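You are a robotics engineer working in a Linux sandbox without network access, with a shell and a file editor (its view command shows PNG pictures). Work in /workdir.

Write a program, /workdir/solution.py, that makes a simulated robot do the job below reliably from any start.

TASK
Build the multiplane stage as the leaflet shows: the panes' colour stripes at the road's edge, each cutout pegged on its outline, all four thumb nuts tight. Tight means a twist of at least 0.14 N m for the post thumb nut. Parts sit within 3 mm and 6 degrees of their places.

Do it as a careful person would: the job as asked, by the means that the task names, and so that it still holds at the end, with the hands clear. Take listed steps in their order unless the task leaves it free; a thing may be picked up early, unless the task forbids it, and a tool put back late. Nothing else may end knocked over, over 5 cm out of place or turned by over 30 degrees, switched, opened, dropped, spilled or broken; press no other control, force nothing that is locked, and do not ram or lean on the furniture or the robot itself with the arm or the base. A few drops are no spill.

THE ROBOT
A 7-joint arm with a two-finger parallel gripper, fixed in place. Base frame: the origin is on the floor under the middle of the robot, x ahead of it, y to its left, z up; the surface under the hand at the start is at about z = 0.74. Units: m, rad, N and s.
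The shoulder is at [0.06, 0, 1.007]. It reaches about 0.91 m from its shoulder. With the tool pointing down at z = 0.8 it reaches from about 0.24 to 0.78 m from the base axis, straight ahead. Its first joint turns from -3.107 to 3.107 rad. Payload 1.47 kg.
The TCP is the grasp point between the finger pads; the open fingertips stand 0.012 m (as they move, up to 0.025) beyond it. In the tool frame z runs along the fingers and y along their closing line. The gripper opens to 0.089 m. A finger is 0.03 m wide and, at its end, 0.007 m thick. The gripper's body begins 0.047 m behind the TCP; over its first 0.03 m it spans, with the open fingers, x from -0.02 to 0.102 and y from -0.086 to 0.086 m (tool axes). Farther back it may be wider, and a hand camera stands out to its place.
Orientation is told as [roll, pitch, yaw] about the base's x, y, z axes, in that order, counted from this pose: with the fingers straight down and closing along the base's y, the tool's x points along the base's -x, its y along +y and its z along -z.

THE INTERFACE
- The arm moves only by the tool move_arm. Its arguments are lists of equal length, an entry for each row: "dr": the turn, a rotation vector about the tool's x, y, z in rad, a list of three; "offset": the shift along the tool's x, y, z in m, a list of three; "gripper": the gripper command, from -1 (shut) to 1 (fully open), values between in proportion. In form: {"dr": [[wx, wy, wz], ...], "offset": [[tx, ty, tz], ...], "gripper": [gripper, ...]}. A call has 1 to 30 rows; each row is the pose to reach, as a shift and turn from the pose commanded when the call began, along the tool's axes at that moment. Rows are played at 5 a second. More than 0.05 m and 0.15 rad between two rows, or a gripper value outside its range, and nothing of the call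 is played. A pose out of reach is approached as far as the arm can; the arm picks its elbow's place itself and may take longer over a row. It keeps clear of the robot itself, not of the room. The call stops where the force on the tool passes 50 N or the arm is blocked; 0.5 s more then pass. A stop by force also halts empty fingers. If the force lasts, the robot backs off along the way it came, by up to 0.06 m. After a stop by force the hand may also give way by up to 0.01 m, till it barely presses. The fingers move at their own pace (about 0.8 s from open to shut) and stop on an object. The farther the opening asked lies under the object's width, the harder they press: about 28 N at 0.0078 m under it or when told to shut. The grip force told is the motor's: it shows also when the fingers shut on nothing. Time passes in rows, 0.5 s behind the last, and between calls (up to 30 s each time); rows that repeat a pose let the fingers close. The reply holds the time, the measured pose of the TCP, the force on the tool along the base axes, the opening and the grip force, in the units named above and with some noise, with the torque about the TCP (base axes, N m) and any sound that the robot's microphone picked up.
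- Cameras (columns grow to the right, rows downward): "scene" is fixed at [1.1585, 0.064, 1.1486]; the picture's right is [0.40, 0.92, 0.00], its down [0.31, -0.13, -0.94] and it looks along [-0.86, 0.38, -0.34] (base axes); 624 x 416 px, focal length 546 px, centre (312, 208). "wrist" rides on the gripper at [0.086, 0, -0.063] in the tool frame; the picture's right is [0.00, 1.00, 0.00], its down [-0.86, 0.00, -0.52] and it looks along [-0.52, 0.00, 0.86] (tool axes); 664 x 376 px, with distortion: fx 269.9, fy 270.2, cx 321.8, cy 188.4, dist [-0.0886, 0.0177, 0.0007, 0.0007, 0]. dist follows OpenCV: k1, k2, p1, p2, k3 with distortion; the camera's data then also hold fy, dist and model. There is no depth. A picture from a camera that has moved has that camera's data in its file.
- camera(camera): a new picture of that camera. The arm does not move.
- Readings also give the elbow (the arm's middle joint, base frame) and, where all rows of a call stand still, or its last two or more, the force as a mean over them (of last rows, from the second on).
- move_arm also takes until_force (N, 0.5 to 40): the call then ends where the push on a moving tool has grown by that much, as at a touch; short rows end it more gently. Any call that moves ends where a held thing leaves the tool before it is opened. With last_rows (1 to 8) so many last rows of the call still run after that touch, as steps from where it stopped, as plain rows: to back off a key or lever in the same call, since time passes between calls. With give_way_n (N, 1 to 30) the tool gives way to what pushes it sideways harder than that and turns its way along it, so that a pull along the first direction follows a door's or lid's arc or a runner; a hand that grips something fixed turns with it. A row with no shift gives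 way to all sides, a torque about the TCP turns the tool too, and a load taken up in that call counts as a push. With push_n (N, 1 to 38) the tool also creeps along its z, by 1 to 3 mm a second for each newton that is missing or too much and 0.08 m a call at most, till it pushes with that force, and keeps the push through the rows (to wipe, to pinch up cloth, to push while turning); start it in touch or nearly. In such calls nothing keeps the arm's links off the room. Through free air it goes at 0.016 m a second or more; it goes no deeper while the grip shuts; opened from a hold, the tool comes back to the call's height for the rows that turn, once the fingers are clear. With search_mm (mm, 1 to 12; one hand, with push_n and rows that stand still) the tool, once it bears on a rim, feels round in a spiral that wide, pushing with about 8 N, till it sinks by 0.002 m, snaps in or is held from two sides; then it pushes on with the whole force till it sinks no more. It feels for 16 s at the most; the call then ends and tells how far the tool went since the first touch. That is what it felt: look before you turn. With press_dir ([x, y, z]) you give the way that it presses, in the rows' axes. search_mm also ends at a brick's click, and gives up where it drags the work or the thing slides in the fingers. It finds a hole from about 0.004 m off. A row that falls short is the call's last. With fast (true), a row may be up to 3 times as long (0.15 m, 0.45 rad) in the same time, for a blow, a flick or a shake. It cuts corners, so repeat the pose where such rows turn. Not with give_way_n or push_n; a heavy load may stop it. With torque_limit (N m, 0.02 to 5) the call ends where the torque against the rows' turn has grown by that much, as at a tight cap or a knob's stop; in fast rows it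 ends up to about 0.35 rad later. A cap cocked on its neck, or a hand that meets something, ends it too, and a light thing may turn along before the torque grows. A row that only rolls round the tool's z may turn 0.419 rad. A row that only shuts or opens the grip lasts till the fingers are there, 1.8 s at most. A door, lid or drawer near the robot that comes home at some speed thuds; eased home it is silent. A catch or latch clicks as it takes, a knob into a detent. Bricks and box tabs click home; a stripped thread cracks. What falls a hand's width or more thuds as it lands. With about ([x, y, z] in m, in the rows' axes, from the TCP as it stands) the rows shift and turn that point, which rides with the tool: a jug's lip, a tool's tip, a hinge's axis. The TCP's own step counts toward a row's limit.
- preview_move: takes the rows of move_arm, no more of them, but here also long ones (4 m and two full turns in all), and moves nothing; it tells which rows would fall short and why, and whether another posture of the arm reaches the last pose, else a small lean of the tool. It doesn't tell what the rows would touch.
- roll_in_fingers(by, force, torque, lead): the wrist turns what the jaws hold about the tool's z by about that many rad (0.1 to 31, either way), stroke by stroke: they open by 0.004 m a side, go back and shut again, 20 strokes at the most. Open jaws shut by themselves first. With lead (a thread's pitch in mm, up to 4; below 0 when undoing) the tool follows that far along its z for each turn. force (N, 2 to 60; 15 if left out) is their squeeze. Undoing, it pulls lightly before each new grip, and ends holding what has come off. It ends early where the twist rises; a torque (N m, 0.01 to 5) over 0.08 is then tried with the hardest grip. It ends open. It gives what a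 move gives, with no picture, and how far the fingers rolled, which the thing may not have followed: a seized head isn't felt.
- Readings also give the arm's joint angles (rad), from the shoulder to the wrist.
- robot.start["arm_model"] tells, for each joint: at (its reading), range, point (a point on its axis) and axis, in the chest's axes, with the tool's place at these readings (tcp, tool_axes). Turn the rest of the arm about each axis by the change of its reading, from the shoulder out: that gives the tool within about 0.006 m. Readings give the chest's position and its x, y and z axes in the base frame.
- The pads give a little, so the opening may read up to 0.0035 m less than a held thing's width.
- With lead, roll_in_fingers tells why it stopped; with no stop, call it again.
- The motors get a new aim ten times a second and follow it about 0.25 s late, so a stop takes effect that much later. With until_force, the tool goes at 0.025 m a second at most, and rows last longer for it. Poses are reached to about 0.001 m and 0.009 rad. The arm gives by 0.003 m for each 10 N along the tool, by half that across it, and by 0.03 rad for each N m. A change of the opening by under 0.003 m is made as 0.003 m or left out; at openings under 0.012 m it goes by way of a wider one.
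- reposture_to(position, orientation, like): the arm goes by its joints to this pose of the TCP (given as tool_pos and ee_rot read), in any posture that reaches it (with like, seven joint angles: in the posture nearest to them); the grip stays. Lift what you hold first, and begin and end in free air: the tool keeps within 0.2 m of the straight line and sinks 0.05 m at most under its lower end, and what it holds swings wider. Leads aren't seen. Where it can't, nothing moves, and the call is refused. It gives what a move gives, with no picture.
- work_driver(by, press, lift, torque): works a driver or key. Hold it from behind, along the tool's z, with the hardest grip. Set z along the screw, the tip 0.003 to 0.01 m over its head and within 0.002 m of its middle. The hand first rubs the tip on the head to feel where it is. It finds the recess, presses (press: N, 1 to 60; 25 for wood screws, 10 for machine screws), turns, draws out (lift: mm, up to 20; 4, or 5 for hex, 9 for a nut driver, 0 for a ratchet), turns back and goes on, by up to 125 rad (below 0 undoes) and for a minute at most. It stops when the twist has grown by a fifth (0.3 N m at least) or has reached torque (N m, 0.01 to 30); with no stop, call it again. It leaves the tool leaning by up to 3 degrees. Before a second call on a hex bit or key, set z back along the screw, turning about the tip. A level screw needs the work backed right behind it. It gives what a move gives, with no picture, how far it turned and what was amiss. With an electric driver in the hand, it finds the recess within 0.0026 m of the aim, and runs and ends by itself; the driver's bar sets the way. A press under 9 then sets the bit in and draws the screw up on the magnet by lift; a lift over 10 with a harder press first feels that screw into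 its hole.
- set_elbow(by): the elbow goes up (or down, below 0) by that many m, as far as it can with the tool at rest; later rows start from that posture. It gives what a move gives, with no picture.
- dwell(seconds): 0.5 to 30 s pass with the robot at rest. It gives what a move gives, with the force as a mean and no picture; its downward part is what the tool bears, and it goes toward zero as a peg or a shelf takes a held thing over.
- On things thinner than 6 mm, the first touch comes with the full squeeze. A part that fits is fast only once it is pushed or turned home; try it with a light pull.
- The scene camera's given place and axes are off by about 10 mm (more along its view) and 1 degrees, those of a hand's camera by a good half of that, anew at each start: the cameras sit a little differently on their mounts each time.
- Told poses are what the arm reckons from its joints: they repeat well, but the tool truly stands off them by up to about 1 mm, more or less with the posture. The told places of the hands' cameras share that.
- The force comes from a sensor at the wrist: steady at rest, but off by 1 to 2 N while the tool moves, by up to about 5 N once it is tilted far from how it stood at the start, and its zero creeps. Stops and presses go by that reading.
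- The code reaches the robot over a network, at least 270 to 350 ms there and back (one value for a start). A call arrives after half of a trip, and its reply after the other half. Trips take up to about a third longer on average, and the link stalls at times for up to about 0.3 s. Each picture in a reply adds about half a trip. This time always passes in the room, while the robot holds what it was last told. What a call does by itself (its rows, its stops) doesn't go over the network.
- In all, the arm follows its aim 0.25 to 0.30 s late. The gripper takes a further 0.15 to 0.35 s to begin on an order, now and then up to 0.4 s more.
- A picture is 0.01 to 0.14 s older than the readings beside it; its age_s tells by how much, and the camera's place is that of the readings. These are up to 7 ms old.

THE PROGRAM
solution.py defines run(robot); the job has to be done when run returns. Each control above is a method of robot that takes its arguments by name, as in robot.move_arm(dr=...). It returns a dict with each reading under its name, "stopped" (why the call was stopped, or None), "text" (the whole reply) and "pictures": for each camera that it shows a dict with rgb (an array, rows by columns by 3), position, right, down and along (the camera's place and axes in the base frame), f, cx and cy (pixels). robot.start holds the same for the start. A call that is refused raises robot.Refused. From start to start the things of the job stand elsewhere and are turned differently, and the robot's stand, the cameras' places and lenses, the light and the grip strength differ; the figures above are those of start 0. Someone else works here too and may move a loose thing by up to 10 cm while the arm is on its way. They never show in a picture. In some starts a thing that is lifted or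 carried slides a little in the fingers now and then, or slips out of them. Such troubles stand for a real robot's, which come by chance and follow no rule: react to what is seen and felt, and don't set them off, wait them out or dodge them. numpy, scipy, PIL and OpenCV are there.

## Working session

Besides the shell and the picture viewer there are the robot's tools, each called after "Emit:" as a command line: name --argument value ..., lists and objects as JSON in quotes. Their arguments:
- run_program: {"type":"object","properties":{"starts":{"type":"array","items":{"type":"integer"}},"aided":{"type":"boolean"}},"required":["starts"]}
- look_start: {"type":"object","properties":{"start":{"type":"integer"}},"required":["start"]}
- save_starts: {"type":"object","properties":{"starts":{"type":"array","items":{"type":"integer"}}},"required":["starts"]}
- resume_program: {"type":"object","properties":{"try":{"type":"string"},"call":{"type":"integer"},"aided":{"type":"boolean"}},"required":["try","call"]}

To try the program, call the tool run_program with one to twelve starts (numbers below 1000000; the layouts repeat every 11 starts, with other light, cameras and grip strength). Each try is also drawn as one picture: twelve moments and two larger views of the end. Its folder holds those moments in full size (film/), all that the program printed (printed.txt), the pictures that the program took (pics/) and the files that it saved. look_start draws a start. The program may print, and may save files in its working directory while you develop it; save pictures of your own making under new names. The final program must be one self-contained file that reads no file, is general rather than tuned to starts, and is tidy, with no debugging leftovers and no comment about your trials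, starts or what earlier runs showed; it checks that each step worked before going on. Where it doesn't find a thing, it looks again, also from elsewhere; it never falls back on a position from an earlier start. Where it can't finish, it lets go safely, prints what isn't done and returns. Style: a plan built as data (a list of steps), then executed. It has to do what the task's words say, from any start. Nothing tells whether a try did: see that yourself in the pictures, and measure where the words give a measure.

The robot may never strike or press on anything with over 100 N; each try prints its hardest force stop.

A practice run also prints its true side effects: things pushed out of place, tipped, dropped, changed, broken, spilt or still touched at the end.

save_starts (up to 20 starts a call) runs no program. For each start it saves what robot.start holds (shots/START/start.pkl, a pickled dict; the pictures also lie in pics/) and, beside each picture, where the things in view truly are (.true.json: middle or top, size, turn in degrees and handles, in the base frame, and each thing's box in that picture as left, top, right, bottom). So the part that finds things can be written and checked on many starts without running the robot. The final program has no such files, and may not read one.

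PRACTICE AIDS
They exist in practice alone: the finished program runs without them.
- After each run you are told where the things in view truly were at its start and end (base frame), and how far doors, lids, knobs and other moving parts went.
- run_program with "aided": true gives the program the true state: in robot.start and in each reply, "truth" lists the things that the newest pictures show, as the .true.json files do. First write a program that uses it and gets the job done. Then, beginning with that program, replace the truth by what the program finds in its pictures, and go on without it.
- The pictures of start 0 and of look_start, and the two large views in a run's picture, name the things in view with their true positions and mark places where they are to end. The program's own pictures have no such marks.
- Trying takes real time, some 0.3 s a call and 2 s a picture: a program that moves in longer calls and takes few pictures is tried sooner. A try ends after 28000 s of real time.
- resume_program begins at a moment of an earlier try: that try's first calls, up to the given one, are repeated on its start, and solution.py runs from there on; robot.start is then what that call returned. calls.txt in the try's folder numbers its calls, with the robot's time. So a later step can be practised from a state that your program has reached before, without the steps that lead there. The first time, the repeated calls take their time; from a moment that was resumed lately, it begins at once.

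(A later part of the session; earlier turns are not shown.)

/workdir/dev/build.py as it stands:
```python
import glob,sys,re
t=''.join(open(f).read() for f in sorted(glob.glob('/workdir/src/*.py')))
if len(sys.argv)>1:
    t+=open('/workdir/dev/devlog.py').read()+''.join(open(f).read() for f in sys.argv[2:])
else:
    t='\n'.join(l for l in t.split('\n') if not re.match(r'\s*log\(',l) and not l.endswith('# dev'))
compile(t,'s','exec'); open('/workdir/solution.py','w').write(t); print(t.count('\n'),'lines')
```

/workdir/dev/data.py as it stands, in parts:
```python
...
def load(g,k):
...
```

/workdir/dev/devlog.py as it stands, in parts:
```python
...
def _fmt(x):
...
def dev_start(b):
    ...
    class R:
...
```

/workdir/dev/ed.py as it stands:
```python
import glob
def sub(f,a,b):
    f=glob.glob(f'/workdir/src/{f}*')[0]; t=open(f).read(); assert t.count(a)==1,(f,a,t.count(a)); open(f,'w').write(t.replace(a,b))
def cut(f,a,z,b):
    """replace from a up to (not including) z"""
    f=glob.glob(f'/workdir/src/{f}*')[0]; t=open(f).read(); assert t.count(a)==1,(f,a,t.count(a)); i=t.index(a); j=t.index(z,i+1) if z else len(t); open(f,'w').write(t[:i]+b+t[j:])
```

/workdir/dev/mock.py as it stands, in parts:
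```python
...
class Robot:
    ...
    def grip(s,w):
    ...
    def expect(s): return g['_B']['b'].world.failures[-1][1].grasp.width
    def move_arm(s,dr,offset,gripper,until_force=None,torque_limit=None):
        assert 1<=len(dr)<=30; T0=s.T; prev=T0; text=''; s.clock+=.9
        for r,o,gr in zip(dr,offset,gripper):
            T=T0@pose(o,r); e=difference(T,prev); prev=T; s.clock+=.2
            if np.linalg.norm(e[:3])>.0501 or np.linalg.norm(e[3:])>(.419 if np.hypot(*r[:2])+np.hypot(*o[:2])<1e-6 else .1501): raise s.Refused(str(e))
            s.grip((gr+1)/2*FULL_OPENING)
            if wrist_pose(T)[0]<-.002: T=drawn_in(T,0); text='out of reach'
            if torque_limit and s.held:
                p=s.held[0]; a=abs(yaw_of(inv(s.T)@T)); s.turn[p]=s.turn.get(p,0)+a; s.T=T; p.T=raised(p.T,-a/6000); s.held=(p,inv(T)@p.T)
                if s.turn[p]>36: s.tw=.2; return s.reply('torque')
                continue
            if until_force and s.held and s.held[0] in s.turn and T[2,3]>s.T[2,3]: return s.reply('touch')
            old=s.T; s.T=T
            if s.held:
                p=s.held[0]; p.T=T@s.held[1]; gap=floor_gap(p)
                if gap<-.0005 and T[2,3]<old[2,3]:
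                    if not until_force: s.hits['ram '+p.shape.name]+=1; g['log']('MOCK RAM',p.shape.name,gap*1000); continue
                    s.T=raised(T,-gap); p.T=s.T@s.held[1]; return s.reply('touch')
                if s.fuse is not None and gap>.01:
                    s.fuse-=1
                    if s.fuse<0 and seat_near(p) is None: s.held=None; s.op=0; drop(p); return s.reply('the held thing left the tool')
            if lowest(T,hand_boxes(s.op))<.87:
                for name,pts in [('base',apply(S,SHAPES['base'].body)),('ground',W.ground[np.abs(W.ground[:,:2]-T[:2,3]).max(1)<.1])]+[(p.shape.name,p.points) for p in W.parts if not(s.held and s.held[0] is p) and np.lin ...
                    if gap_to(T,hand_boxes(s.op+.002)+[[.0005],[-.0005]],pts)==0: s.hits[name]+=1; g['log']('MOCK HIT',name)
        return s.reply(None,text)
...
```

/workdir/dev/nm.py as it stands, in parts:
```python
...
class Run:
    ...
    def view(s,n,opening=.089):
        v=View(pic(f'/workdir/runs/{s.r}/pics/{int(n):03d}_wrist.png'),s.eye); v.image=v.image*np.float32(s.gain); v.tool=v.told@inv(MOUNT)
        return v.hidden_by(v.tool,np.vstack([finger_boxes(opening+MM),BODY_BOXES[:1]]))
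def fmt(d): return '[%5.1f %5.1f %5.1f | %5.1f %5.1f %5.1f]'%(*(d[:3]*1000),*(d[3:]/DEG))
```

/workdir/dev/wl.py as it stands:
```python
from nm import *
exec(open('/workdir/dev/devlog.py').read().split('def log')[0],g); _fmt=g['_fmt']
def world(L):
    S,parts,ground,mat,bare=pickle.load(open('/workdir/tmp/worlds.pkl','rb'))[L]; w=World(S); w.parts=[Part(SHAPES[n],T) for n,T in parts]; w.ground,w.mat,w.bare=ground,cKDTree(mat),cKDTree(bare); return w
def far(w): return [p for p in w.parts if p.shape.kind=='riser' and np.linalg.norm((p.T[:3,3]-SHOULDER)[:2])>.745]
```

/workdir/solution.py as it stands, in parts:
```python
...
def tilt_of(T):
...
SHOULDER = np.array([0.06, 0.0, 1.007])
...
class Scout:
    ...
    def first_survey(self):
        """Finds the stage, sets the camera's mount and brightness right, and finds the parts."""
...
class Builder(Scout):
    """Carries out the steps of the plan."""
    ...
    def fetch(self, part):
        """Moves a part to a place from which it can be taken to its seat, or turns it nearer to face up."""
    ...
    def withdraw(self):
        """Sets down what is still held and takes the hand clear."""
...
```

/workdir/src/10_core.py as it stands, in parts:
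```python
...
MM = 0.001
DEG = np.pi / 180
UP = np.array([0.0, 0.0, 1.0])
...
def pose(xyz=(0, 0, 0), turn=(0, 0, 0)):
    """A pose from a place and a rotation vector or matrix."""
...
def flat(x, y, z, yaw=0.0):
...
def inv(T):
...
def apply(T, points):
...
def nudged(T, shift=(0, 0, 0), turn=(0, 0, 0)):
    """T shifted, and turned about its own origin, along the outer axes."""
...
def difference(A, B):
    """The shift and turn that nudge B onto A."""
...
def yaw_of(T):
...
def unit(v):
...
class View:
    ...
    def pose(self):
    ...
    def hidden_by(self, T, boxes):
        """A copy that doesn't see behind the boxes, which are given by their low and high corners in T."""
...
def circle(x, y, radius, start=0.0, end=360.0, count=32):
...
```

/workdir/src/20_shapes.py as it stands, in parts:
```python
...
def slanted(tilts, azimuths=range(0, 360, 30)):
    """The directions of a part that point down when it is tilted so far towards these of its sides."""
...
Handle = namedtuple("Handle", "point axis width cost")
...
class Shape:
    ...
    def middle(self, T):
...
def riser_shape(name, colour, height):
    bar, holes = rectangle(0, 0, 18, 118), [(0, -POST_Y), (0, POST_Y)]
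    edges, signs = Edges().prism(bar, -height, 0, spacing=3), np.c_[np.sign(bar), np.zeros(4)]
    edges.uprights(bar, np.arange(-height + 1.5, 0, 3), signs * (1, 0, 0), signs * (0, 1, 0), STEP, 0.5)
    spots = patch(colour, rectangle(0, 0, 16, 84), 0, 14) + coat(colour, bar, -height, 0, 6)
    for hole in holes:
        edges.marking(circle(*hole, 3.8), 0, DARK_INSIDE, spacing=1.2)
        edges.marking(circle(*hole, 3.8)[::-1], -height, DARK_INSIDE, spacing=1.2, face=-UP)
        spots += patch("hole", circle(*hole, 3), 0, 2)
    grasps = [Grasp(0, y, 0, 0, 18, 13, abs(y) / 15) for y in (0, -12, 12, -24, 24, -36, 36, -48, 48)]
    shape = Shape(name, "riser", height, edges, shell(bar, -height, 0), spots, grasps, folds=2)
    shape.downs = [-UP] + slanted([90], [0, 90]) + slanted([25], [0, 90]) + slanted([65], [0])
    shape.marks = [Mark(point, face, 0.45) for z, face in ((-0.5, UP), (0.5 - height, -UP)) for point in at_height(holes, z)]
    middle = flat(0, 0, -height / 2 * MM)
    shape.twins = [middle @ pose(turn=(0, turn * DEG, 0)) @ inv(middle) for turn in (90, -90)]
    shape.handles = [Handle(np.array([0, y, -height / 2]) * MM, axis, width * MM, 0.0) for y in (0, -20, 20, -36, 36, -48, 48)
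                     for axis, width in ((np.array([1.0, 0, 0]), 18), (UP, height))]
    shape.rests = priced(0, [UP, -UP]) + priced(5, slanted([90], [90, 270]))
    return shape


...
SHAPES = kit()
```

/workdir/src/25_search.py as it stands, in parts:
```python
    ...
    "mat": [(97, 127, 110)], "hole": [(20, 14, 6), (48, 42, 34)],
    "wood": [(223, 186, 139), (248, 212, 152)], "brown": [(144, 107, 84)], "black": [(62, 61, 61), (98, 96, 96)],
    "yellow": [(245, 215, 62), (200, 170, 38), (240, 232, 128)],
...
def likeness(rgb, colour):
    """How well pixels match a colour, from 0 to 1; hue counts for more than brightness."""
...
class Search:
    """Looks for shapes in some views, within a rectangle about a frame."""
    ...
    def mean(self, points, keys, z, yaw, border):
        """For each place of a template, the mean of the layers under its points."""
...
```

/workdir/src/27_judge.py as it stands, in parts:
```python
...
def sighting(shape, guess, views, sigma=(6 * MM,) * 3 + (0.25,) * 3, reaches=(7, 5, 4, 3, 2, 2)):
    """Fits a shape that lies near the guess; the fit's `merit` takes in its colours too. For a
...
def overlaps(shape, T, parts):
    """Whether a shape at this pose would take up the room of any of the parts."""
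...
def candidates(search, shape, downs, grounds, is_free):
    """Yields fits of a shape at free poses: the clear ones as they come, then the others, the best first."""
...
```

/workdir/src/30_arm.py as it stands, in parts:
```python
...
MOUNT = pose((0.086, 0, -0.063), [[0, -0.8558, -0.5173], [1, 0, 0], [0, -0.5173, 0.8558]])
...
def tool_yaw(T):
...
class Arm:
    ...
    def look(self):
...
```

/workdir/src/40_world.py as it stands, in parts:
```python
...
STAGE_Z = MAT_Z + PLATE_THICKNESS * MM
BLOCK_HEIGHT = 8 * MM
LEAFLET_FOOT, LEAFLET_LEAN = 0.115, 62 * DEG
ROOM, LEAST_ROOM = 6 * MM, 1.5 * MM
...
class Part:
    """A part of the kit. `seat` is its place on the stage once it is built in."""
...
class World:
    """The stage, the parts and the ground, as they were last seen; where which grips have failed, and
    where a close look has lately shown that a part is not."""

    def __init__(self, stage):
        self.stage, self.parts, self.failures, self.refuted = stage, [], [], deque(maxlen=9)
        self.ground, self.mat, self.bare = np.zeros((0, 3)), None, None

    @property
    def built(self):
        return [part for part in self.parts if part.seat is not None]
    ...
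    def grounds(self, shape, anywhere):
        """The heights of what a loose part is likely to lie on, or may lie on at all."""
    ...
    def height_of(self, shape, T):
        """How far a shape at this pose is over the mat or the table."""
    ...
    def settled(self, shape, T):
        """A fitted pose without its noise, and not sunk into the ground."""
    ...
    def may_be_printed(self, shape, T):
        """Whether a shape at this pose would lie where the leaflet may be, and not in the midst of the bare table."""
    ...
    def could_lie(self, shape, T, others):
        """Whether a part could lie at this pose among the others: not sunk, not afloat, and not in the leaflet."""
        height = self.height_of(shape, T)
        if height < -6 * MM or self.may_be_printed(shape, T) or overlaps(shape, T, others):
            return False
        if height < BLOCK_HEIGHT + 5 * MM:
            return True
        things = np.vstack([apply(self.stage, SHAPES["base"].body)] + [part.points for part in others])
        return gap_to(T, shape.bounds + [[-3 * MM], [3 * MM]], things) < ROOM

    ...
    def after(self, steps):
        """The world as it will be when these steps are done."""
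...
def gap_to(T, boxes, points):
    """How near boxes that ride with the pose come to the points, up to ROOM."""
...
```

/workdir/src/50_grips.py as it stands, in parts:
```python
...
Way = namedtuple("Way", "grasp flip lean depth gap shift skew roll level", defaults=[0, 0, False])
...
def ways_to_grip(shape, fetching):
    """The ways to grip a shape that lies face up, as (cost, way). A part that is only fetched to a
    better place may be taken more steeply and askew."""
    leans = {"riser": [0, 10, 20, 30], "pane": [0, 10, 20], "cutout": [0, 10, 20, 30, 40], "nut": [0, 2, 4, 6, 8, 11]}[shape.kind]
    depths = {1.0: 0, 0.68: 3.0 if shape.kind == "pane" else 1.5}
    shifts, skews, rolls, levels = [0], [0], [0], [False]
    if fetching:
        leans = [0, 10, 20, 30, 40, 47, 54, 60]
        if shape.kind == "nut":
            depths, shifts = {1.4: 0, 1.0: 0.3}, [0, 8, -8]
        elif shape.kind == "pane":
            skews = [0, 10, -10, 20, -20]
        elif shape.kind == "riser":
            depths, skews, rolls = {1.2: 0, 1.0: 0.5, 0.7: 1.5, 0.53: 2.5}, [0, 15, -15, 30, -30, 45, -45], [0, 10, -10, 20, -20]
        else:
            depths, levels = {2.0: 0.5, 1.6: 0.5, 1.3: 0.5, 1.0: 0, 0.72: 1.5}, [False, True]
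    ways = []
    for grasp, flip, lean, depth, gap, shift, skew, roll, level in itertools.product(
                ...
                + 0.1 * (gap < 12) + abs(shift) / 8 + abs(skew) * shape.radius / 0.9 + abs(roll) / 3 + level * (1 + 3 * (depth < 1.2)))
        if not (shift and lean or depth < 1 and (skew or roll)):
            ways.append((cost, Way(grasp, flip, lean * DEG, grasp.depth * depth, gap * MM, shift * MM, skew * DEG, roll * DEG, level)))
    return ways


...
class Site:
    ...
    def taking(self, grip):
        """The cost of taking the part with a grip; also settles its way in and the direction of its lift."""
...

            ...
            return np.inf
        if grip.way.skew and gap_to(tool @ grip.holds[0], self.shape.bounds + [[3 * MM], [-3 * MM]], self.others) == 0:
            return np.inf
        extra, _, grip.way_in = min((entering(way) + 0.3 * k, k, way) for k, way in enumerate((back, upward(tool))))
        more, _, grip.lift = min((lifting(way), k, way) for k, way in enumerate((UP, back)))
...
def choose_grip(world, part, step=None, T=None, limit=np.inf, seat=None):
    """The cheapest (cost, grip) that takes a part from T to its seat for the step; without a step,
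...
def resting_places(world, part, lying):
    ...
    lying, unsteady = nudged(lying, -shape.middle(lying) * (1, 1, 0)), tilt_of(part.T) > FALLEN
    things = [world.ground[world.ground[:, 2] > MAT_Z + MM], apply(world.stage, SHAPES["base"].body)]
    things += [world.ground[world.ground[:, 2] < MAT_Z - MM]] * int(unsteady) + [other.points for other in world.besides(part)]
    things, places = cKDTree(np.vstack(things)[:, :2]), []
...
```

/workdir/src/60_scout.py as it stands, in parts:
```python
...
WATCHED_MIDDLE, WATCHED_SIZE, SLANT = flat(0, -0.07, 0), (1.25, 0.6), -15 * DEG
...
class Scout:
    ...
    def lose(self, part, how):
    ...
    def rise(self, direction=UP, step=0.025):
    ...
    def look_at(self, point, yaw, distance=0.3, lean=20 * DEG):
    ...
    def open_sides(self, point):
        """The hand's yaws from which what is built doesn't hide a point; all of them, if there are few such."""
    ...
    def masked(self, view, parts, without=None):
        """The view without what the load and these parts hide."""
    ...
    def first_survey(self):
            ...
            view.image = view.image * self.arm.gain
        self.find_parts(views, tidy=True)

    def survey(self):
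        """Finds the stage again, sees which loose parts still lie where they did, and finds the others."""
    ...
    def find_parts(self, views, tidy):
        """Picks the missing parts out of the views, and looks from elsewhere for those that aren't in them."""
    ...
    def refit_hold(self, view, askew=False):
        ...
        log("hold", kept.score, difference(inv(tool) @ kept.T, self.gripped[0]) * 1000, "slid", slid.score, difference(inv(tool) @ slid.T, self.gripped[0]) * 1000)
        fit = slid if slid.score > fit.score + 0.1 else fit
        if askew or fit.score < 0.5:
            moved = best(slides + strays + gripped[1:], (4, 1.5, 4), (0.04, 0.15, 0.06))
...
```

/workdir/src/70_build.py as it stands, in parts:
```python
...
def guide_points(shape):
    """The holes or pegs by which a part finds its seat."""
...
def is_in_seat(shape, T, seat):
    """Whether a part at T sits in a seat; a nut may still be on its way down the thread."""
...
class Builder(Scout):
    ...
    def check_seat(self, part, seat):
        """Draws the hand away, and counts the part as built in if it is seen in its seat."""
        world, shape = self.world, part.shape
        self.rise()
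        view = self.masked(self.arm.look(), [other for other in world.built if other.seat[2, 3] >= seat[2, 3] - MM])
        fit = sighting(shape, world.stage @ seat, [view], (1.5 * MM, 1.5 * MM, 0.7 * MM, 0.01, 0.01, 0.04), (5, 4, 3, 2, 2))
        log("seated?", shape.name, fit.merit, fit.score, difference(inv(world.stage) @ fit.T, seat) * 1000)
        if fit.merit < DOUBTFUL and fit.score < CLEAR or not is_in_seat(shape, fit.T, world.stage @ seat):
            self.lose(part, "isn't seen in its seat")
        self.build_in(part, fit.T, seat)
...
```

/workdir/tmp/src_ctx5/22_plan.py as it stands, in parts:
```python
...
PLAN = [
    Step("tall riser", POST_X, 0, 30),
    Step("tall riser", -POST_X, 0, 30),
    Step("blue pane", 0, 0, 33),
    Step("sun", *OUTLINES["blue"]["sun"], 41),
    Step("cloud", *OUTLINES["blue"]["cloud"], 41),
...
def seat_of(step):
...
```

View /workdir/tmp/a.png

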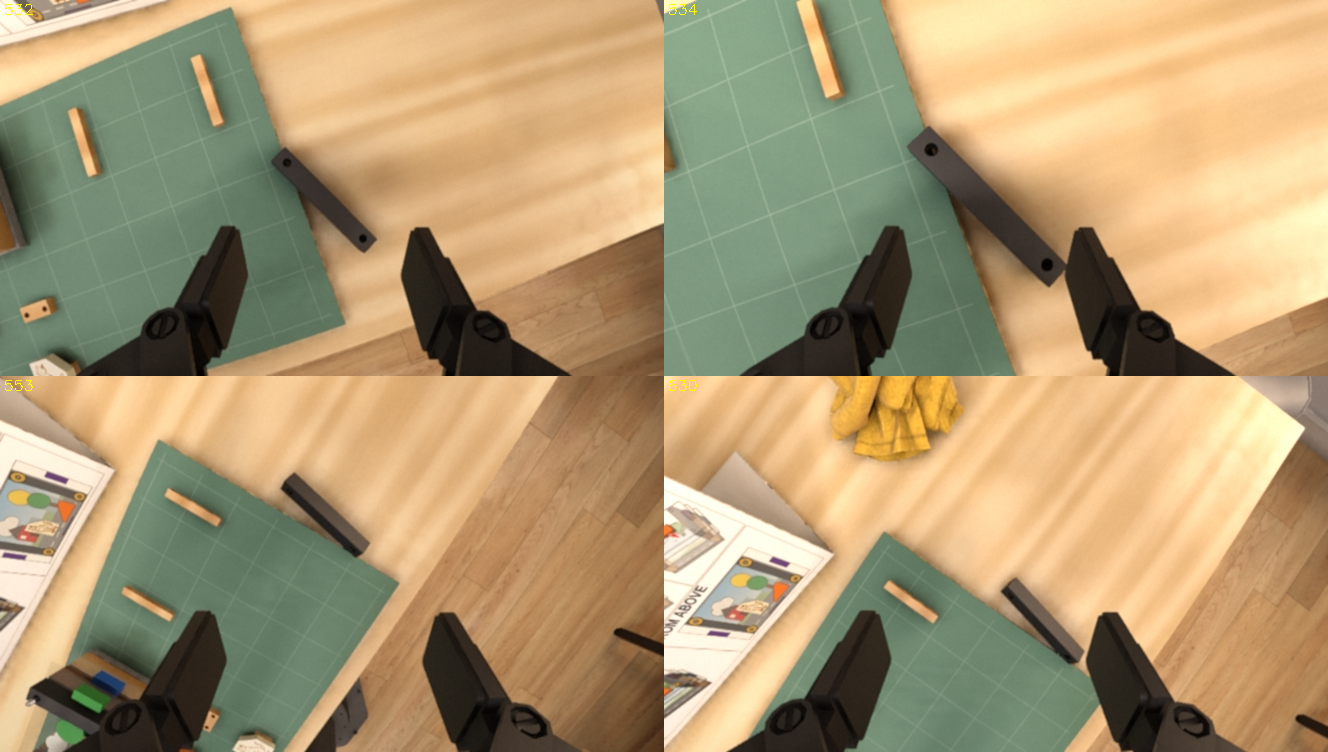

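```bash
cd /workdir/dev; export OMP_NUM_THREADS=1; cat > t_seat.py <<'E'
from wl import *
for s in sys.argv[1:]:
    s=int(s); S=world(s%11).stage; R=Run(f'028_start{s}',(S[0,3],S[1,3],yaw_of(S)/DEG))
    tools={}
    for n in R.ns:
        j=json.load(open(f'/workdir/runs/{R.r}/pics/{n:03d}_wrist.json')); 
        tools[n]=inv(R.stage)@pose(j['position'],np.array([j['right'],j['down'],j['along']]).T)@inv(MOUNT)
    for st in PLAN:
        sh=SHAPES[st.part]
        if sh.kind!='cutout': continue
        seat=seat_of(st); got=None
        for a,b in zip(R.ns,R.ns[1:]):
            A,B=tools[a],tools[b]
            if np.linalg.norm((A[:3,3]+0.02*A[:3,2]-seat[:3,3])[:2])<.02 and .015<A[2,3]-seat[2,3]<.05 and np.linalg.norm((A-B)[:2,3])<.02 and B[2,3]>.125 and b-a>4: got=b
        if not got: print(s,st.part,'-'); continue
        v=R.view(got,sh.grasps[0].width+.008); T=R.stage@seat
        f=sighting(sh,T,[v],(1.5*MM,1.5*MM,.7*MM,.01,.01,.04),(5,4,3,2,2))
        w=max([sighting(sh,nudged(T,(0,0,z*MM),t),[v],(2*MM,2*MM,2*MM,.15,.15,.06),(6,5,4,3,2,2)) for z,t in [(0,(0,0,0)),(6,(0,0,0))]+[(3,(x,y,0)) for x,y in circle(0,0,.28,count=4)]],key=lambda f:f.score)
        print(s,'%-6s'%st.part,got,'%.2f'%f.score,fmt(difference(f.T,T)),'%.2f'%w.score,fmt(difference(w.T,T)),flush=True)
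E
(timeout 280 python t_seat.py 1011 1001 1005 1007 1009 > ../tmp/seat1.txt 2>&1 &) ; cat > e7.py <<'E'
from nm import *
out=pickle.load(open('../tmp/col.pkl','rb'))
for c in ('black','brown','wood'):
    rows=[(np.mean(likeness(rgb[cs==c]*334/m.sum(),c)),np.median(rgb[cs==c],0)*334/m.sum(),s,k) for k,m,rec in out for n,s,rgb,cs in rec if s>.45 and n.endswith('riser') and (cs==c).sum()>3]
    for r in sorted(rows,key=lambda r:r[0])[:7]: print(c,'%.2f'%r[0],r[1].round(),'%.2f'%r[2],r[3])
E
python e7.py; sleep 45; cat ../tmp/seat1.txt
```

```text
black 0.05 [110.  91.  79.] 0.70 028_start1003
black 0.14 [78. 67. 59.] 0.76 028_start1000
black 0.35 [95. 85. 76.] 0.83 026_start300
black 0.38 [134. 122. 110.] 0.81 028_start1005
black 0.39 [127. 131. 134.] 0.76 016_start67
black 0.41 [81. 78. 73.] 0.88 022_start89
black 0.43 [72. 67. 59.] 0.73 027_start103
brown 0.15 [178. 116.  69.] 0.91 022_start89
brown 0.33 [171. 112.  67.] 0.89 028_start1002
brown 0.47 [177. 148. 134.] 0.89 027_start107
brown 0.48 [158. 128. 111.] 0.86 027_start107
brown 0.54 [144.  94.  65.] 0.90 022_start99
brown 0.55 [201. 144. 111.] 0.90 022_start95
brown 0.55 [130.  88.  62.] 0.76 021_start78
wood 0.23 [220. 224. 181.] 0.85 027_start106
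wood 0.29 [255. 256. 248.] 0.65 016_start67
wood 0.34 [202. 201. 178.] 0.72 028_start1002
wood 0.46 [206. 154. 105.] 0.78 021_start85
wood 0.50 [233. 225. 178.] 0.76 022_start95
wood 0.52 [243. 230. 180.] 0.85 016_start67
wood 0.53 [205. 190. 153.] 0.87 028_start1010
1011 sun    357 0.78 [ -1.1   0.9   0.1 |  -0.0   0.0   0.0] 0.82 [ -1.0   1.0   0.5 |  -0.8   1.9   0.1]
1011 cloud  378 0.87 [  0.5   0.0  -0.0 |   0.0   0.0  -0.0] 0.87 [  0.5   0.0  -0.0 |   0.5   0.3  -0.0]
1011 tree   468 0.62 [  1.2   1.2  -0.2 |   0.0   0.0  -0.1] 0.67 [  1.4   0.9  -0.9 |   0.1  -0.5  -0.1]
1011 house  490 0.75 [  0.3   0.1  -0.2 |   0.1  -0.0   0.4] 0.77 [  0.3  -0.1  -0.6 |  -0.0  -0.6   0.6]
1011 ramp   657 0.60 [ -0.3   0.0  -0.2 |   0.0   0.0   0.2] 0.72 [ -0.7   2.8   1.8 | -11.4   1.5  -0.9]
1011 cat    679 0.82 [  0.8   1.0  -0.1 |   0.1   0.1  -0.1] 0.84 [  0.7   1.0  -0.3 |   0.9   0.6  -0.6]
1001 sun    389 0.81 [  0.0   0.3  -0.2 |   0.1  -0.0   0.0] 0.88 [ -0.1   0.2  -0.7 |   1.2  -0.3   0.0]
1001 cloud  559 0.81 [ -0.7   0.9  -0.2 |   0.1  -0.0  -0.4] 0.82 [ -0.7   0.7  -0.6 |   0.6  -0.4  -0.2]
1001 tree   654 0.76 [ -0.9   1.7  -0.4 |   0.0   0.0   0.1] 0.79 [ -0.7   1.3  -1.3 |  -0.3   0.1   0.1]
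1001 house  675 0.81 [ -0.6   1.6  -0.2 |   0.1   0.0  -0.2] 0.81 [ -0.6   1.4  -0.5 |   0.1   0.2  -0.3]
1001 ramp   763 0.76 [ -0.6   0.8  -0.3 |   0.1   0.0  -0.2] 0.78 [ -0.5   0.5  -0.8 |   0.0   0.1  -0.2]
1001 cat    784 0.86 [  0.1   1.1  -0.2 |   0.1  -0.1  -0.4] 0.88 [  0.1   1.1  -0.2 |   0.7  -0.3  -0.8]
1005 sun    517 0.82 [  0.0   0.1  -0.1 |  -0.0  -0.0   0.0] 0.84 [ -0.2   0.2  -0.5 |  -0.5  -0.1   0.1]
1005 cloud  699 0.87 [  0.4  -0.1   0.0 |   0.0  -0.0  -0.5] 0.88 [  0.4  -0.1   0.2 |   0.2  -0.6  -0.5]
1005 tree   865 0.75 [ -0.8  -0.2  -0.1 |   0.0  -0.0   0.2] 0.69 [  1.4   1.0   1.5 |  -3.8  11.0  -1.0]
1005 house  887 0.80 [ -0.8  -1.2  -0.1 |  -0.0   0.1   0.3] 0.81 [ -1.0  -1.2  -0.6 |  -0.4   0.8   0.5]
1005 ramp   976 0.86 [  0.2  -0.5  -0.2 |   0.0  -0.0   0.5] 0.89 [ -0.0  -0.5  -0.8 |  -0.1  -0.1   0.5]
1005 cat    997 0.93 [ -0.5  -0.7  -0.1 |   0.1   0.0   0.1] 0.94 [ -0.4  -0.7  -0.2 |   0.4   0.5  -0.1]
1007 sun    432 0.78 [ -0.8   0.5  -0.1 |   0.0  -0.0   0.0] 0.82 [ -1.0   0.3  -0.5 |   0.8  -0.4   0.1]
1007 cloud  456 0.91 [  0.0   1.3  -0.1 |   0.0   0.0   0.1] 0.94 [  0.1   1.4  -0.0 |   0.3   2.2   0.1]
1007 tree   549 0.72 [ -2.0   0.2  -0.2 |   0.0   0.0  -0.2] 0.66 [ -2.0   2.4   1.2 | -16.0   0.3  -0.1]
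1007 house  571 0.79 [ -2.3   1.0   0.5 |   0.0  -0.0   0.1] 0.79 [ -1.7   1.0   1.2 |   0.4  -0.5  -0.1]
1007 ramp   699 0.69 [ -0.7   0.8  -0.2 |   0.0   0.0   0.9] 0.73 [ -0.6   0.5  -0.9 |   0.3   1.0   0.8]
1007 cat    721 0.84 [ -0.3   1.1  -0.2 |   0.1  -0.1   0.4] 0.86 [ -0.4   1.0  -0.3 |   0.9  -0.3   0.1]
1009 sun    566 0.83 [ -0.1  -0.7  -0.2 |  -0.0  -0.0  -0.0] 0.86 [ -0.3  -0.6  -0.6 |  -0.6  -1.2  -0.0]
1009 cloud  589 0.94 [  0.3   0.2  -0.0 |  -0.0  -0.0   0.2] 0.94 [  0.3   0.4  -0.3 |   0.1  -0.1   0.2]
1009 tree   725 0.70 [  1.0  -0.3  -0.2 |  -0.0  -0.0  -0.1] 0.72 [  2.8  -0.3   1.2 |  -0.4  14.9  -0.0]
1009 house  749 0.81 [ -0.0  -0.2  -0.1 |  -0.0   0.0   0.6] 0.82 [ -0.2  -0.2  -0.4 |  -0.4   0.5   0.7]
1009 ramp   844 0.73 [  1.3  -0.3  -0.3 |  -0.0  -0.0   0.3] 0.76 [  1.1  -0.3  -1.0 |  -0.4   0.6   0.3]
1009 cat    863 0.86 [  0.7  -0.8  -0.4 |  -0.1  -0.1   0.9] 0.89 [  0.6  -0.6  -0.7 |  -0.0  -1.0   0.4]
```

```bash
cd /workdir/dev; export OMP_NUM_THREADS=1; cat > e8.py <<'E'
from ed import *
sub('25','''"brown": [(144, 107, 84)], "black": [(62, 61, 61), (98, 96, 96)],''','''"brown": [(144, 107, 84), (172, 114, 70)],
    "black": [(62, 61, 61), (98, 96, 96), (88, 76, 68)],''')
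# postures and handles of a riser
sub('20','''shape.downs = [-UP] + slanted([90], [0, 90]) + slanted([25], [0, 90]) + slanted([65], [0])''',
 '''shape.downs = [-UP] + slanted([22, 45, 68], [0]) + slanted([25, 55], [90]) + slanted([90], [0, 25, 55, 90])''')
sub('20','''    shape.handles = [Handle(np.array([0, y, -height / 2]) * MM, axis, width * MM, 0.0) for y in (0, -20, 20, -36, 36, -48, 48)
                     for axis, width in ((np.array([1.0, 0, 0]), 18), (UP, height))]
''','''    axes = unit([(1, 0, 0), UP, (1, 0, 1), (1, 0, -1)])
    shape.handles = [Handle(np.array([0, y, -height / 2]) * MM, axis, np.abs(axis) @ (18, 0, height) * MM, cost)
                     for y in (0, -20, 20, -36, 36, -48, 48) for axis, cost in zip(axes, (0, 0, 6, 6))]
''')
# the table's near edge, the blocks under the cutouts
sub('40','''BLOCK_HEIGHT = 8 * MM
''','''BLOCK_HEIGHT, TABLE_RIM = 8 * MM, 0.05
''')
sub('40','''    """The stage, the parts and the ground, as they were last seen; where which grips have failed, and
    where a close look has lately shown that a part is not."""''','''    """The stage, the parts and the ground, as they were last seen; the blocks on which the cutouts first
    stood; where which grips have failed, and where a close look has lately shown that a part is not."""''')
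sub('40','''        self.ground, self.mat, self.bare = np.zeros((0, 3)), None, None
''','''        self.ground, self.mat, self.bare, self.stands = np.zeros((0, 3)), None, None, []
''')
sub('40','''        """Whether a part could lie at this pose among the others: not sunk, not afloat, and not in the leaflet."""
        height = self.height_of(shape, T)
        if height < -6 * MM or self.may_be_printed(shape, T) or overlaps(shape, T, others):
''','''        """Whether a part could lie at this pose among the others: on the table, not sunk, not afloat, and not in the leaflet."""
        height, inward = self.height_of(shape, T), self.stage[:2, 1]
        off_table = shape.middle(T)[:2] @ inward < (self.mat.data @ inward).min() - TABLE_RIM
        if off_table or height < -6 * MM or self.may_be_printed(shape, T) or overlaps(shape, T, others):
''')
sub('50','''apply(world.stage, SHAPES["base"].body)]
    things += [world''','''apply(world.stage, SHAPES["base"].body)] + world.stands
    things += [world''')
sub('60','''        self.find_parts(views, tidy=True)
''','''        self.find_parts(views, tidy=True)
        self.world.stands = [apply(part.T, guide_points(part.shape)) for part in self.world.parts if part.shape.kind == "cutout"]
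''')
# skewed grips
sub('50','''        if grip.way.skew and gap_to(tool @ grip.holds[0], self.shape.bounds + [[3 * MM], [-3 * MM]], self.others) == 0:
            return np.inf
''','''        if grip.way.skew:
            pivot = apply(self.T, grip.way.grasp.point)
            swung = flat(*pivot, grip.way.skew) @ flat(*-pivot) @ self.T
            if min(gap_to(T, self.shape.bounds + [[3 * MM], [-3 * MM]], self.others) for T in (swung, tool @ grip.holds[0])) == 0:
                return np.inf
''')
sub('50','''        if not (shift and lean or depth < 1 and (skew or roll)):
            ways.append((cost, Way(''','''        cost += abs(skew) > 40
        if not (shift and lean or depth < 1 and (skew or roll)):
            ways.append((cost, Way(''')
# holds
sub('60','''        fit = slid if slid.score > fit.score + 0.1 else fit
''','''        fit = slid if slid.score > fit.score + 0.1 + 0.4 * np.linalg.norm(difference(slid.T, kept.T)[3:]) else fit
''')
sub('70','''        """Draws the hand away, and counts the part as built in if it is seen in its seat."""
        world, shape = self.world, part.shape
        self.rise()
        view = self.masked(self.arm.look(), [other for other in world.built if other.seat[2, 3] >= seat[2, 3] - MM])
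        fit = sighting(shape, world.stage @ seat, [view], (1.5 * MM, 1.5 * MM, 0.7 * MM, 0.01, 0.01, 0.04), (5, 4, 3, 2, 2))
''','''        """Draws the hand away, and counts the part as built in if it is seen in its seat. A second
        view, from another side, shows whether a cutout is all the way down."""
        world, shape, T = self.world, part.shape, self.world.stage @ seat
        self.rise()
        views = [self.arm.look()]
        if shape.kind == "cutout":
            yaw = min(self.open_sides(T[:3, 3]), key=lambda yaw: np.cos(yaw - tool_yaw(self.arm.aim)))
            views.append(self.look_at(T[:3, 3], yaw, 0.2, SLANT))
        views = [self.masked(view, [other for other in world.built if other.seat[2, 3] >= seat[2, 3] - MM]) for view in views]
        fit = sighting(shape, T, views, (1.5 * MM, 1.5 * MM, 2 * MM if len(views) > 1 else 0.7 * MM, 0.01, 0.01, 0.04), (5, 4, 3, 2, 2))
''')
sub('70','''not is_in_seat(shape, fit.T, world.stage @ seat):
            self.lose(part, "isn't seen''','''not is_in_seat(shape, fit.T, T):
            self.lose(part, "isn't seen''')
E
python e8.py; timeout 200 python e6.py; python rv.py tcp 028_start1011:310 314 357 028_start1002:579 585 597; sed -n 1,400p ../runs/028_start1011/calls.txt | sed -n 275,330p | tr '\n' ';' | sed 's/ s / /g;s/move_arm/m/g'
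```

```text
L 10 low riser <392.2 -120.5 4.2 y25.4 t10.6>
   9.4 g0,0/0 f0 l40 d13 sk-45
   10.0 g0,0/0 f0 l40 d16 sk-30 ro10
   10.2 g0,0/0 f1 l-40 d16 sk-30 ro-10
   10.4 g0,0/0 f0 l30 d16 sk-45 ro10
   10.7 g0,0/0 f0 l20 d16 sk-30 ro20
   11.0 g0,0/0 f1 l-30 d16 sk-45 ro-10
   11.0 g0,0/0 f1 l-20 d16 sk-30 ro-20
   11.1 g0,0/0 f1 l20 d16 sk30 ro-20
   11.2 g0,-12/0 f1 l30 d16 sk45 ro-10
L 7 tall riser <450.9 -159.0 11.2 y19.0 t0.0>
   7.0 g0,0/0 f0 l40 d13 sk-30
   7.3 g0,0/0 f0 l0 d16 ro20
   7.3 g0,0/0 f1 l0 d16 ro-20
   7.6 g0,0/0 f0 l30 d13 sk-45
   7.7 g0,0/0 f0 l20 d16 sk-30 ro10
   8.1 g0,0/0 f0 l30 d16 sk-15 ro10
   8.1 g0,0/0 f1 l0 d16 sk15 ro-20
   8.1 g0,0/0 f0 l0 d16 sk15 ro20
   8.1 g0,0/0 f1 l-20 d16 sk-30 ro-10
L 5 low riser <452.9 -125.1 -0.7 y29.4 t0.0>
   12.0 g0,0/0 f1 l40 d16 sk45 ro-10
   12.3 g0,0/0 f0 l40 d16 sk-45 ro10
   12.5 g0,24/0 f1 l60 d16 sk45
   12.9 g0,0/0 f1 l30 d13 sk30 ro-20
   13.2 g0,0/0 f0 l-30 d13 sk30 ro20
   13.3 g0,12/0 f0 l30 d13 sk-30 ro20
   13.6 g0,12/0 f1 l-30 d13 sk-30 ro-20
   14.3 g0,0/0 f1 l30 d13 sk45 ro-20
   14.3 g0,0/0 f0 l30 d13 sk-45 ro20
275 575.6 m;276 577.2 m;277 579.0 m;278 579.3 camera;279 581.0 m;280 582.3 m;281 584.6 m;282 586.2 m;283 587.2 m;284 587.6 camera;285 589.4 m;286 591.8 m;287 593.3 m;288 594.3 m;289 594.7 camera;290 596.5 m;291 598.8 m;292 600.3 m;293 601.3 m;294 601.6 camera;295 603.7 m;296 606.2 m;297 607.6 m;298 608.7 m;299 609.0 camera;300 611.3 m;301 612.6 m;302 614.8 m;303 616.4 m;304 617.4 m;305 617.7 camera;306 620.4 m;307 621.7 m;308 624.8 m;309 626.5 m;310 628.2 m;311 629.9 m;312 631.6 m;313 633.2 m;314 633.6 camera;315 636.4 m;316 636.8 camera;317 639.0 m;318 639.3 camera;319 641.2 m;320 643.5 m;321 645.6 m;322 647.1 m;323 649.0 m;324 649.3 camera;325 651.7 m;326 653.4 m;327 653.8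 camera;328 655.4 m;329 658.7 m;330 659.9 m;
```

View /workdir/tmp/a.png

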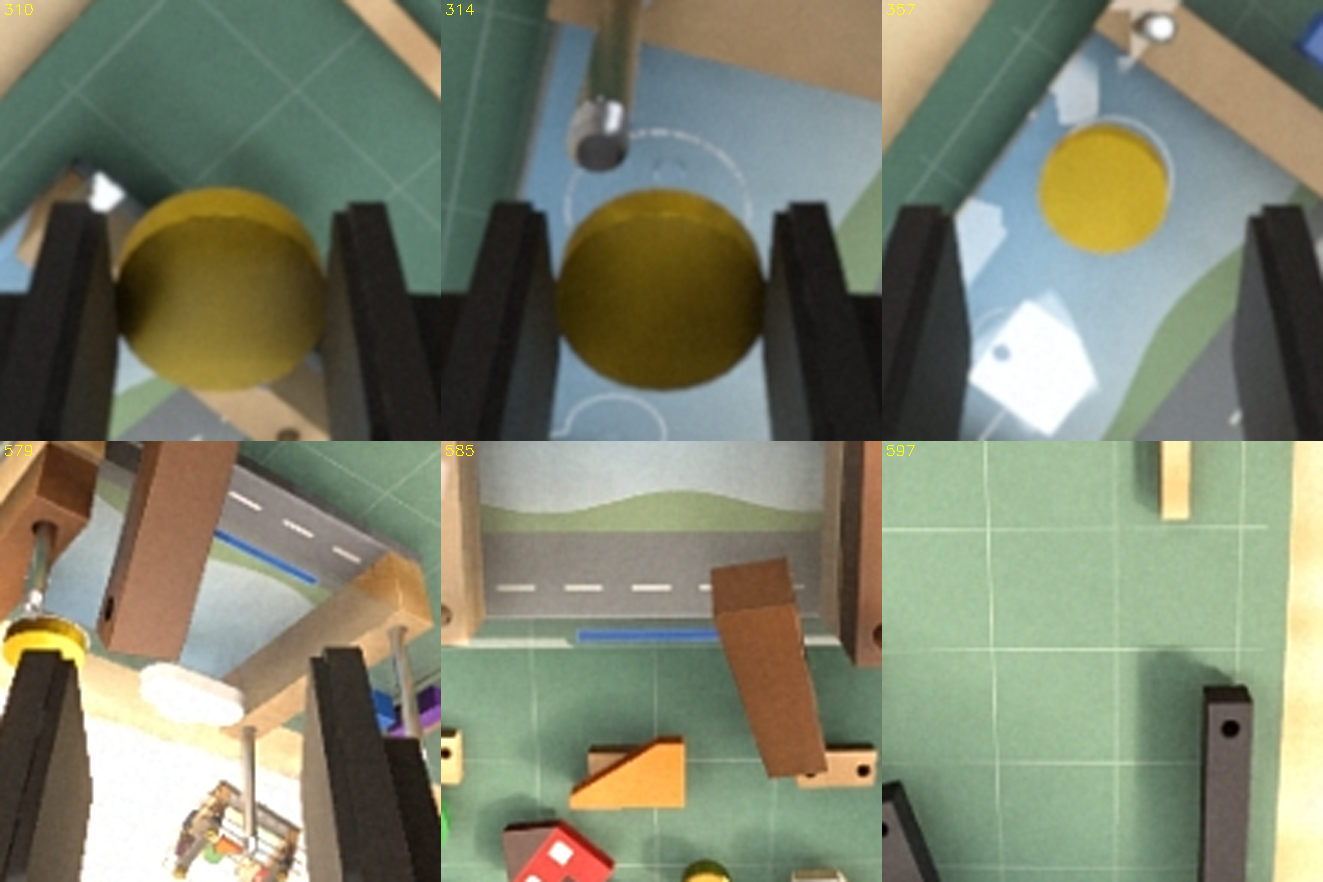

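```bash
cd /workdir/dev; export OMP_NUM_THREADS=1; python - <<'E'
from ed import *
sub('50','''            if min(gap_to(T, self.shape.bounds + [[3 * MM], [-3 * MM]], self.others) for T in (swung, tool @ grip.holds[0])) == 0:
''','''            if gap_to(swung, self.shape.bounds + np.outer((3 * MM, -3 * MM), UP), self.others) == 0:
''')
E
cat > e9.py <<'E'
from wl import *
from wl import _fmt
import time
r,L,name,ns=sys.argv[1],int(sys.argv[2]),sys.argv[3],[int(x) for x in sys.argv[4].split(',')]
w=world(L); S=w.stage; R=Run(r,(S[0,3],S[1,3],yaw_of(S)/DEG)); w.stage=R.stage
done=int(sys.argv[5])
if done:
    w2=w.after(PLAN[:done]); w=w2
w.parts=[p for p in w.parts if p.seat is not None or p.shape.name!=name]
views=[R.view(n) for n in ns]
for p in w.built: views=[v.hidden_by(p.T,p.shape.boxes) for v in views]
se=Search(views,w.stage@flat(0,-.07,0),(1.25,.6)); sh=SHAPES[name]; t=time.time()
for k,f in enumerate(candidates(se,sh,sh.downs if done else sh.face_up,w.grounds(sh,bool(done)),lambda T:w.could_lie(sh,T,w.parts))):
    print('%.2f %.2f'%(f.merit,f.score),_fmt(inv(w.stage)@f.T),f.T[2,:3].round(2),'%.0fs'%(time.time()-t),flush=True)
    if k==0 and done:
        p=Part(sh,w.settled(sh,f.T)); w.parts.append(p); c,gr=choose_grip(w,p); print('  grip',c,gr and _fmt(gr),'%.0fs'%(time.time()-t)); w.parts.pop()
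    if k==3: break
E
(timeout 250 python e9.py 028_start1000 10 'low riser' 543,545,547,549,551,553,555 11 > ../tmp/o1.txt 2>&1; timeout 100 python e9.py 028_start1003 2 'low riser' 19,22,25,28,31,34,37 0 > ../tmp/o3.txt 2>&1 ) & 
timeout 100 python e6.py | grep -A3 ^L; ls ../runs/028_start1003/pics | grep wrist.png | head -22| tr '\n' ' '; ls ../runs/028_start1002/pics | grep wrist.png | sed 's/_wrist.png//' | awk '$1>570 && $1<620' | tr '\n' ' '; wait; cat ../tmp/o1.txt ../tmp/o3.txt
```

```text
L 10 low riser <392.2 -120.5 4.2 y25.4 t10.6>
   9.5 g0,-36/0 f0 l40 d16 sk-45
   10.0 g0,0/0 f0 l40 d16 sk-30 ro10
   10.2 g0,0/0 f1 l-40 d16 sk-30 ro-10
--
L 7 tall riser <450.9 -159.0 11.2 y19.0 t0.0>
   7.0 g0,0/0 f0 l40 d13 sk-30
   7.3 g0,0/0 f0 l0 d16 ro20
   7.3 g0,0/0 f1 l0 d16 ro-20
--
L 5 low riser <452.9 -125.1 -0.7 y29.4 t0.0>
   12.0 g0,0/0 f1 l40 d16 sk45 ro-10
   12.3 g0,0/0 f0 l40 d16 sk-45 ro10
   12.5 g0,24/0 f1 l60 d16 sk45
000_wrist.png 001_wrist.png 005_wrist.png 007_wrist.png 010_wrist.png 013_wrist.png 015_wrist.png 019_wrist.png 021_wrist.png 024_wrist.png 026_wrist.png 029_wrist.png 031_wrist.png 034_wrist.png 039_wrist.png 043_wrist.png 046_wrist.png 051_wrist.png 056_wrist.png 061_wrist.png 065_wrist.png 067_wrist.png 579 581 583 585 587 589 591 593 595 597 601 605 609 613 617 0.47 0.68 <385.6 -119.7 -2.4 y168.3 t56.8> [-0.84 -0.    0.55] 42s
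  grip 17.698832690811294 g0,-36/999 f0 l-28 d3 gap7 sh6 45s
0.47 0.68 <385.6 -119.7 -2.4 y168.3 t56.8> [-0.84 -0.    0.55] 45s
0.47 0.68 <385.6 -119.7 -2.4 y168.3 t56.8> [-0.84 -0.    0.55] 45s
0.47 0.68 <385.6 -119.7 -2.4 y168.3 t56.8> [-0.84 -0.    0.55] 45s
Traceback (most recent call last):
  File "/workdir/dev/e9.py", line 10, in <module>
    views=[R.view(n) for n in ns]
           ~~~~~~^^^
  File "/workdir/dev/nm.py", line 16, in view
    v=View(pic(f'/workdir/runs/{s.r}/pics/{int(n):03d}_wrist.png'),s.eye); v.image=v.image*np.float32(s.gain); v.tool=v.told@inv(MOUNT)
           ~~~^^^^^^^^^^^^^^^^^^^^^^^^^^^^^^^^^^^^^^^^^^^^^^^^^^^^
  File "/workdir/dev/common.py", line 14, in pic
    p=json.load(open(f[:-4]+'.json')); p['rgb']=cv2.imread(f)[...,::-1].copy(); return p
                ~~~~^^^^^^^^^^^^^^^^
FileNotFoundError: [Errno 2] No such file or directory: '/workdir/runs/028_start1003/pics/022_wrist.json'
```

```bash
cd /workdir/dev; export OMP_NUM_THREADS=1; python build.py dev; cat >> ../solution.py <<'E'


def run(robot):
    global ways_to_grip
    b = Builder(robot)
    dev_start(b)
    b.first_survey()
    part = max([p for p in b.world.parts if p.shape.kind == "riser"], key=lambda p: np.linalg.norm((p.T[:3, 3] - SHOULDER)[:2]))
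    variant = int(b.arm.gain * 1e5) % 2
    if variant and tilt_of(part.T) > 0.1:
        old = ways_to_grip
        ways_to_grip = lambda s, f: [(c, w) for c, w in old(s, f) if abs(w.skew) < 0.6]
    print("VARIANT", variant)
    try:
        b.fetch(part)
        print("FETCHED")
    except b.mishaps as t:
        print("TROUBLE", t)
    b.withdraw()
E
( (timeout 280 python e9.py 028_start1002 1 'medium riser' 585,587,589,591,593,595,597 6 > ../tmp/o2.txt 2>&1; timeout 100 python e9.py 028_start1003 2 'low riser' 19,21,24,26,29,31,34 0 > ../tmp/o3.txt 2>&1; timeout 600 python mock.py 10 5 1 > ../tmp/o4.txt 2>&1 ) & ) ; python -c "import ast;ast.parse(open('../solution.py').read())"
```

```text
2335 lines
```

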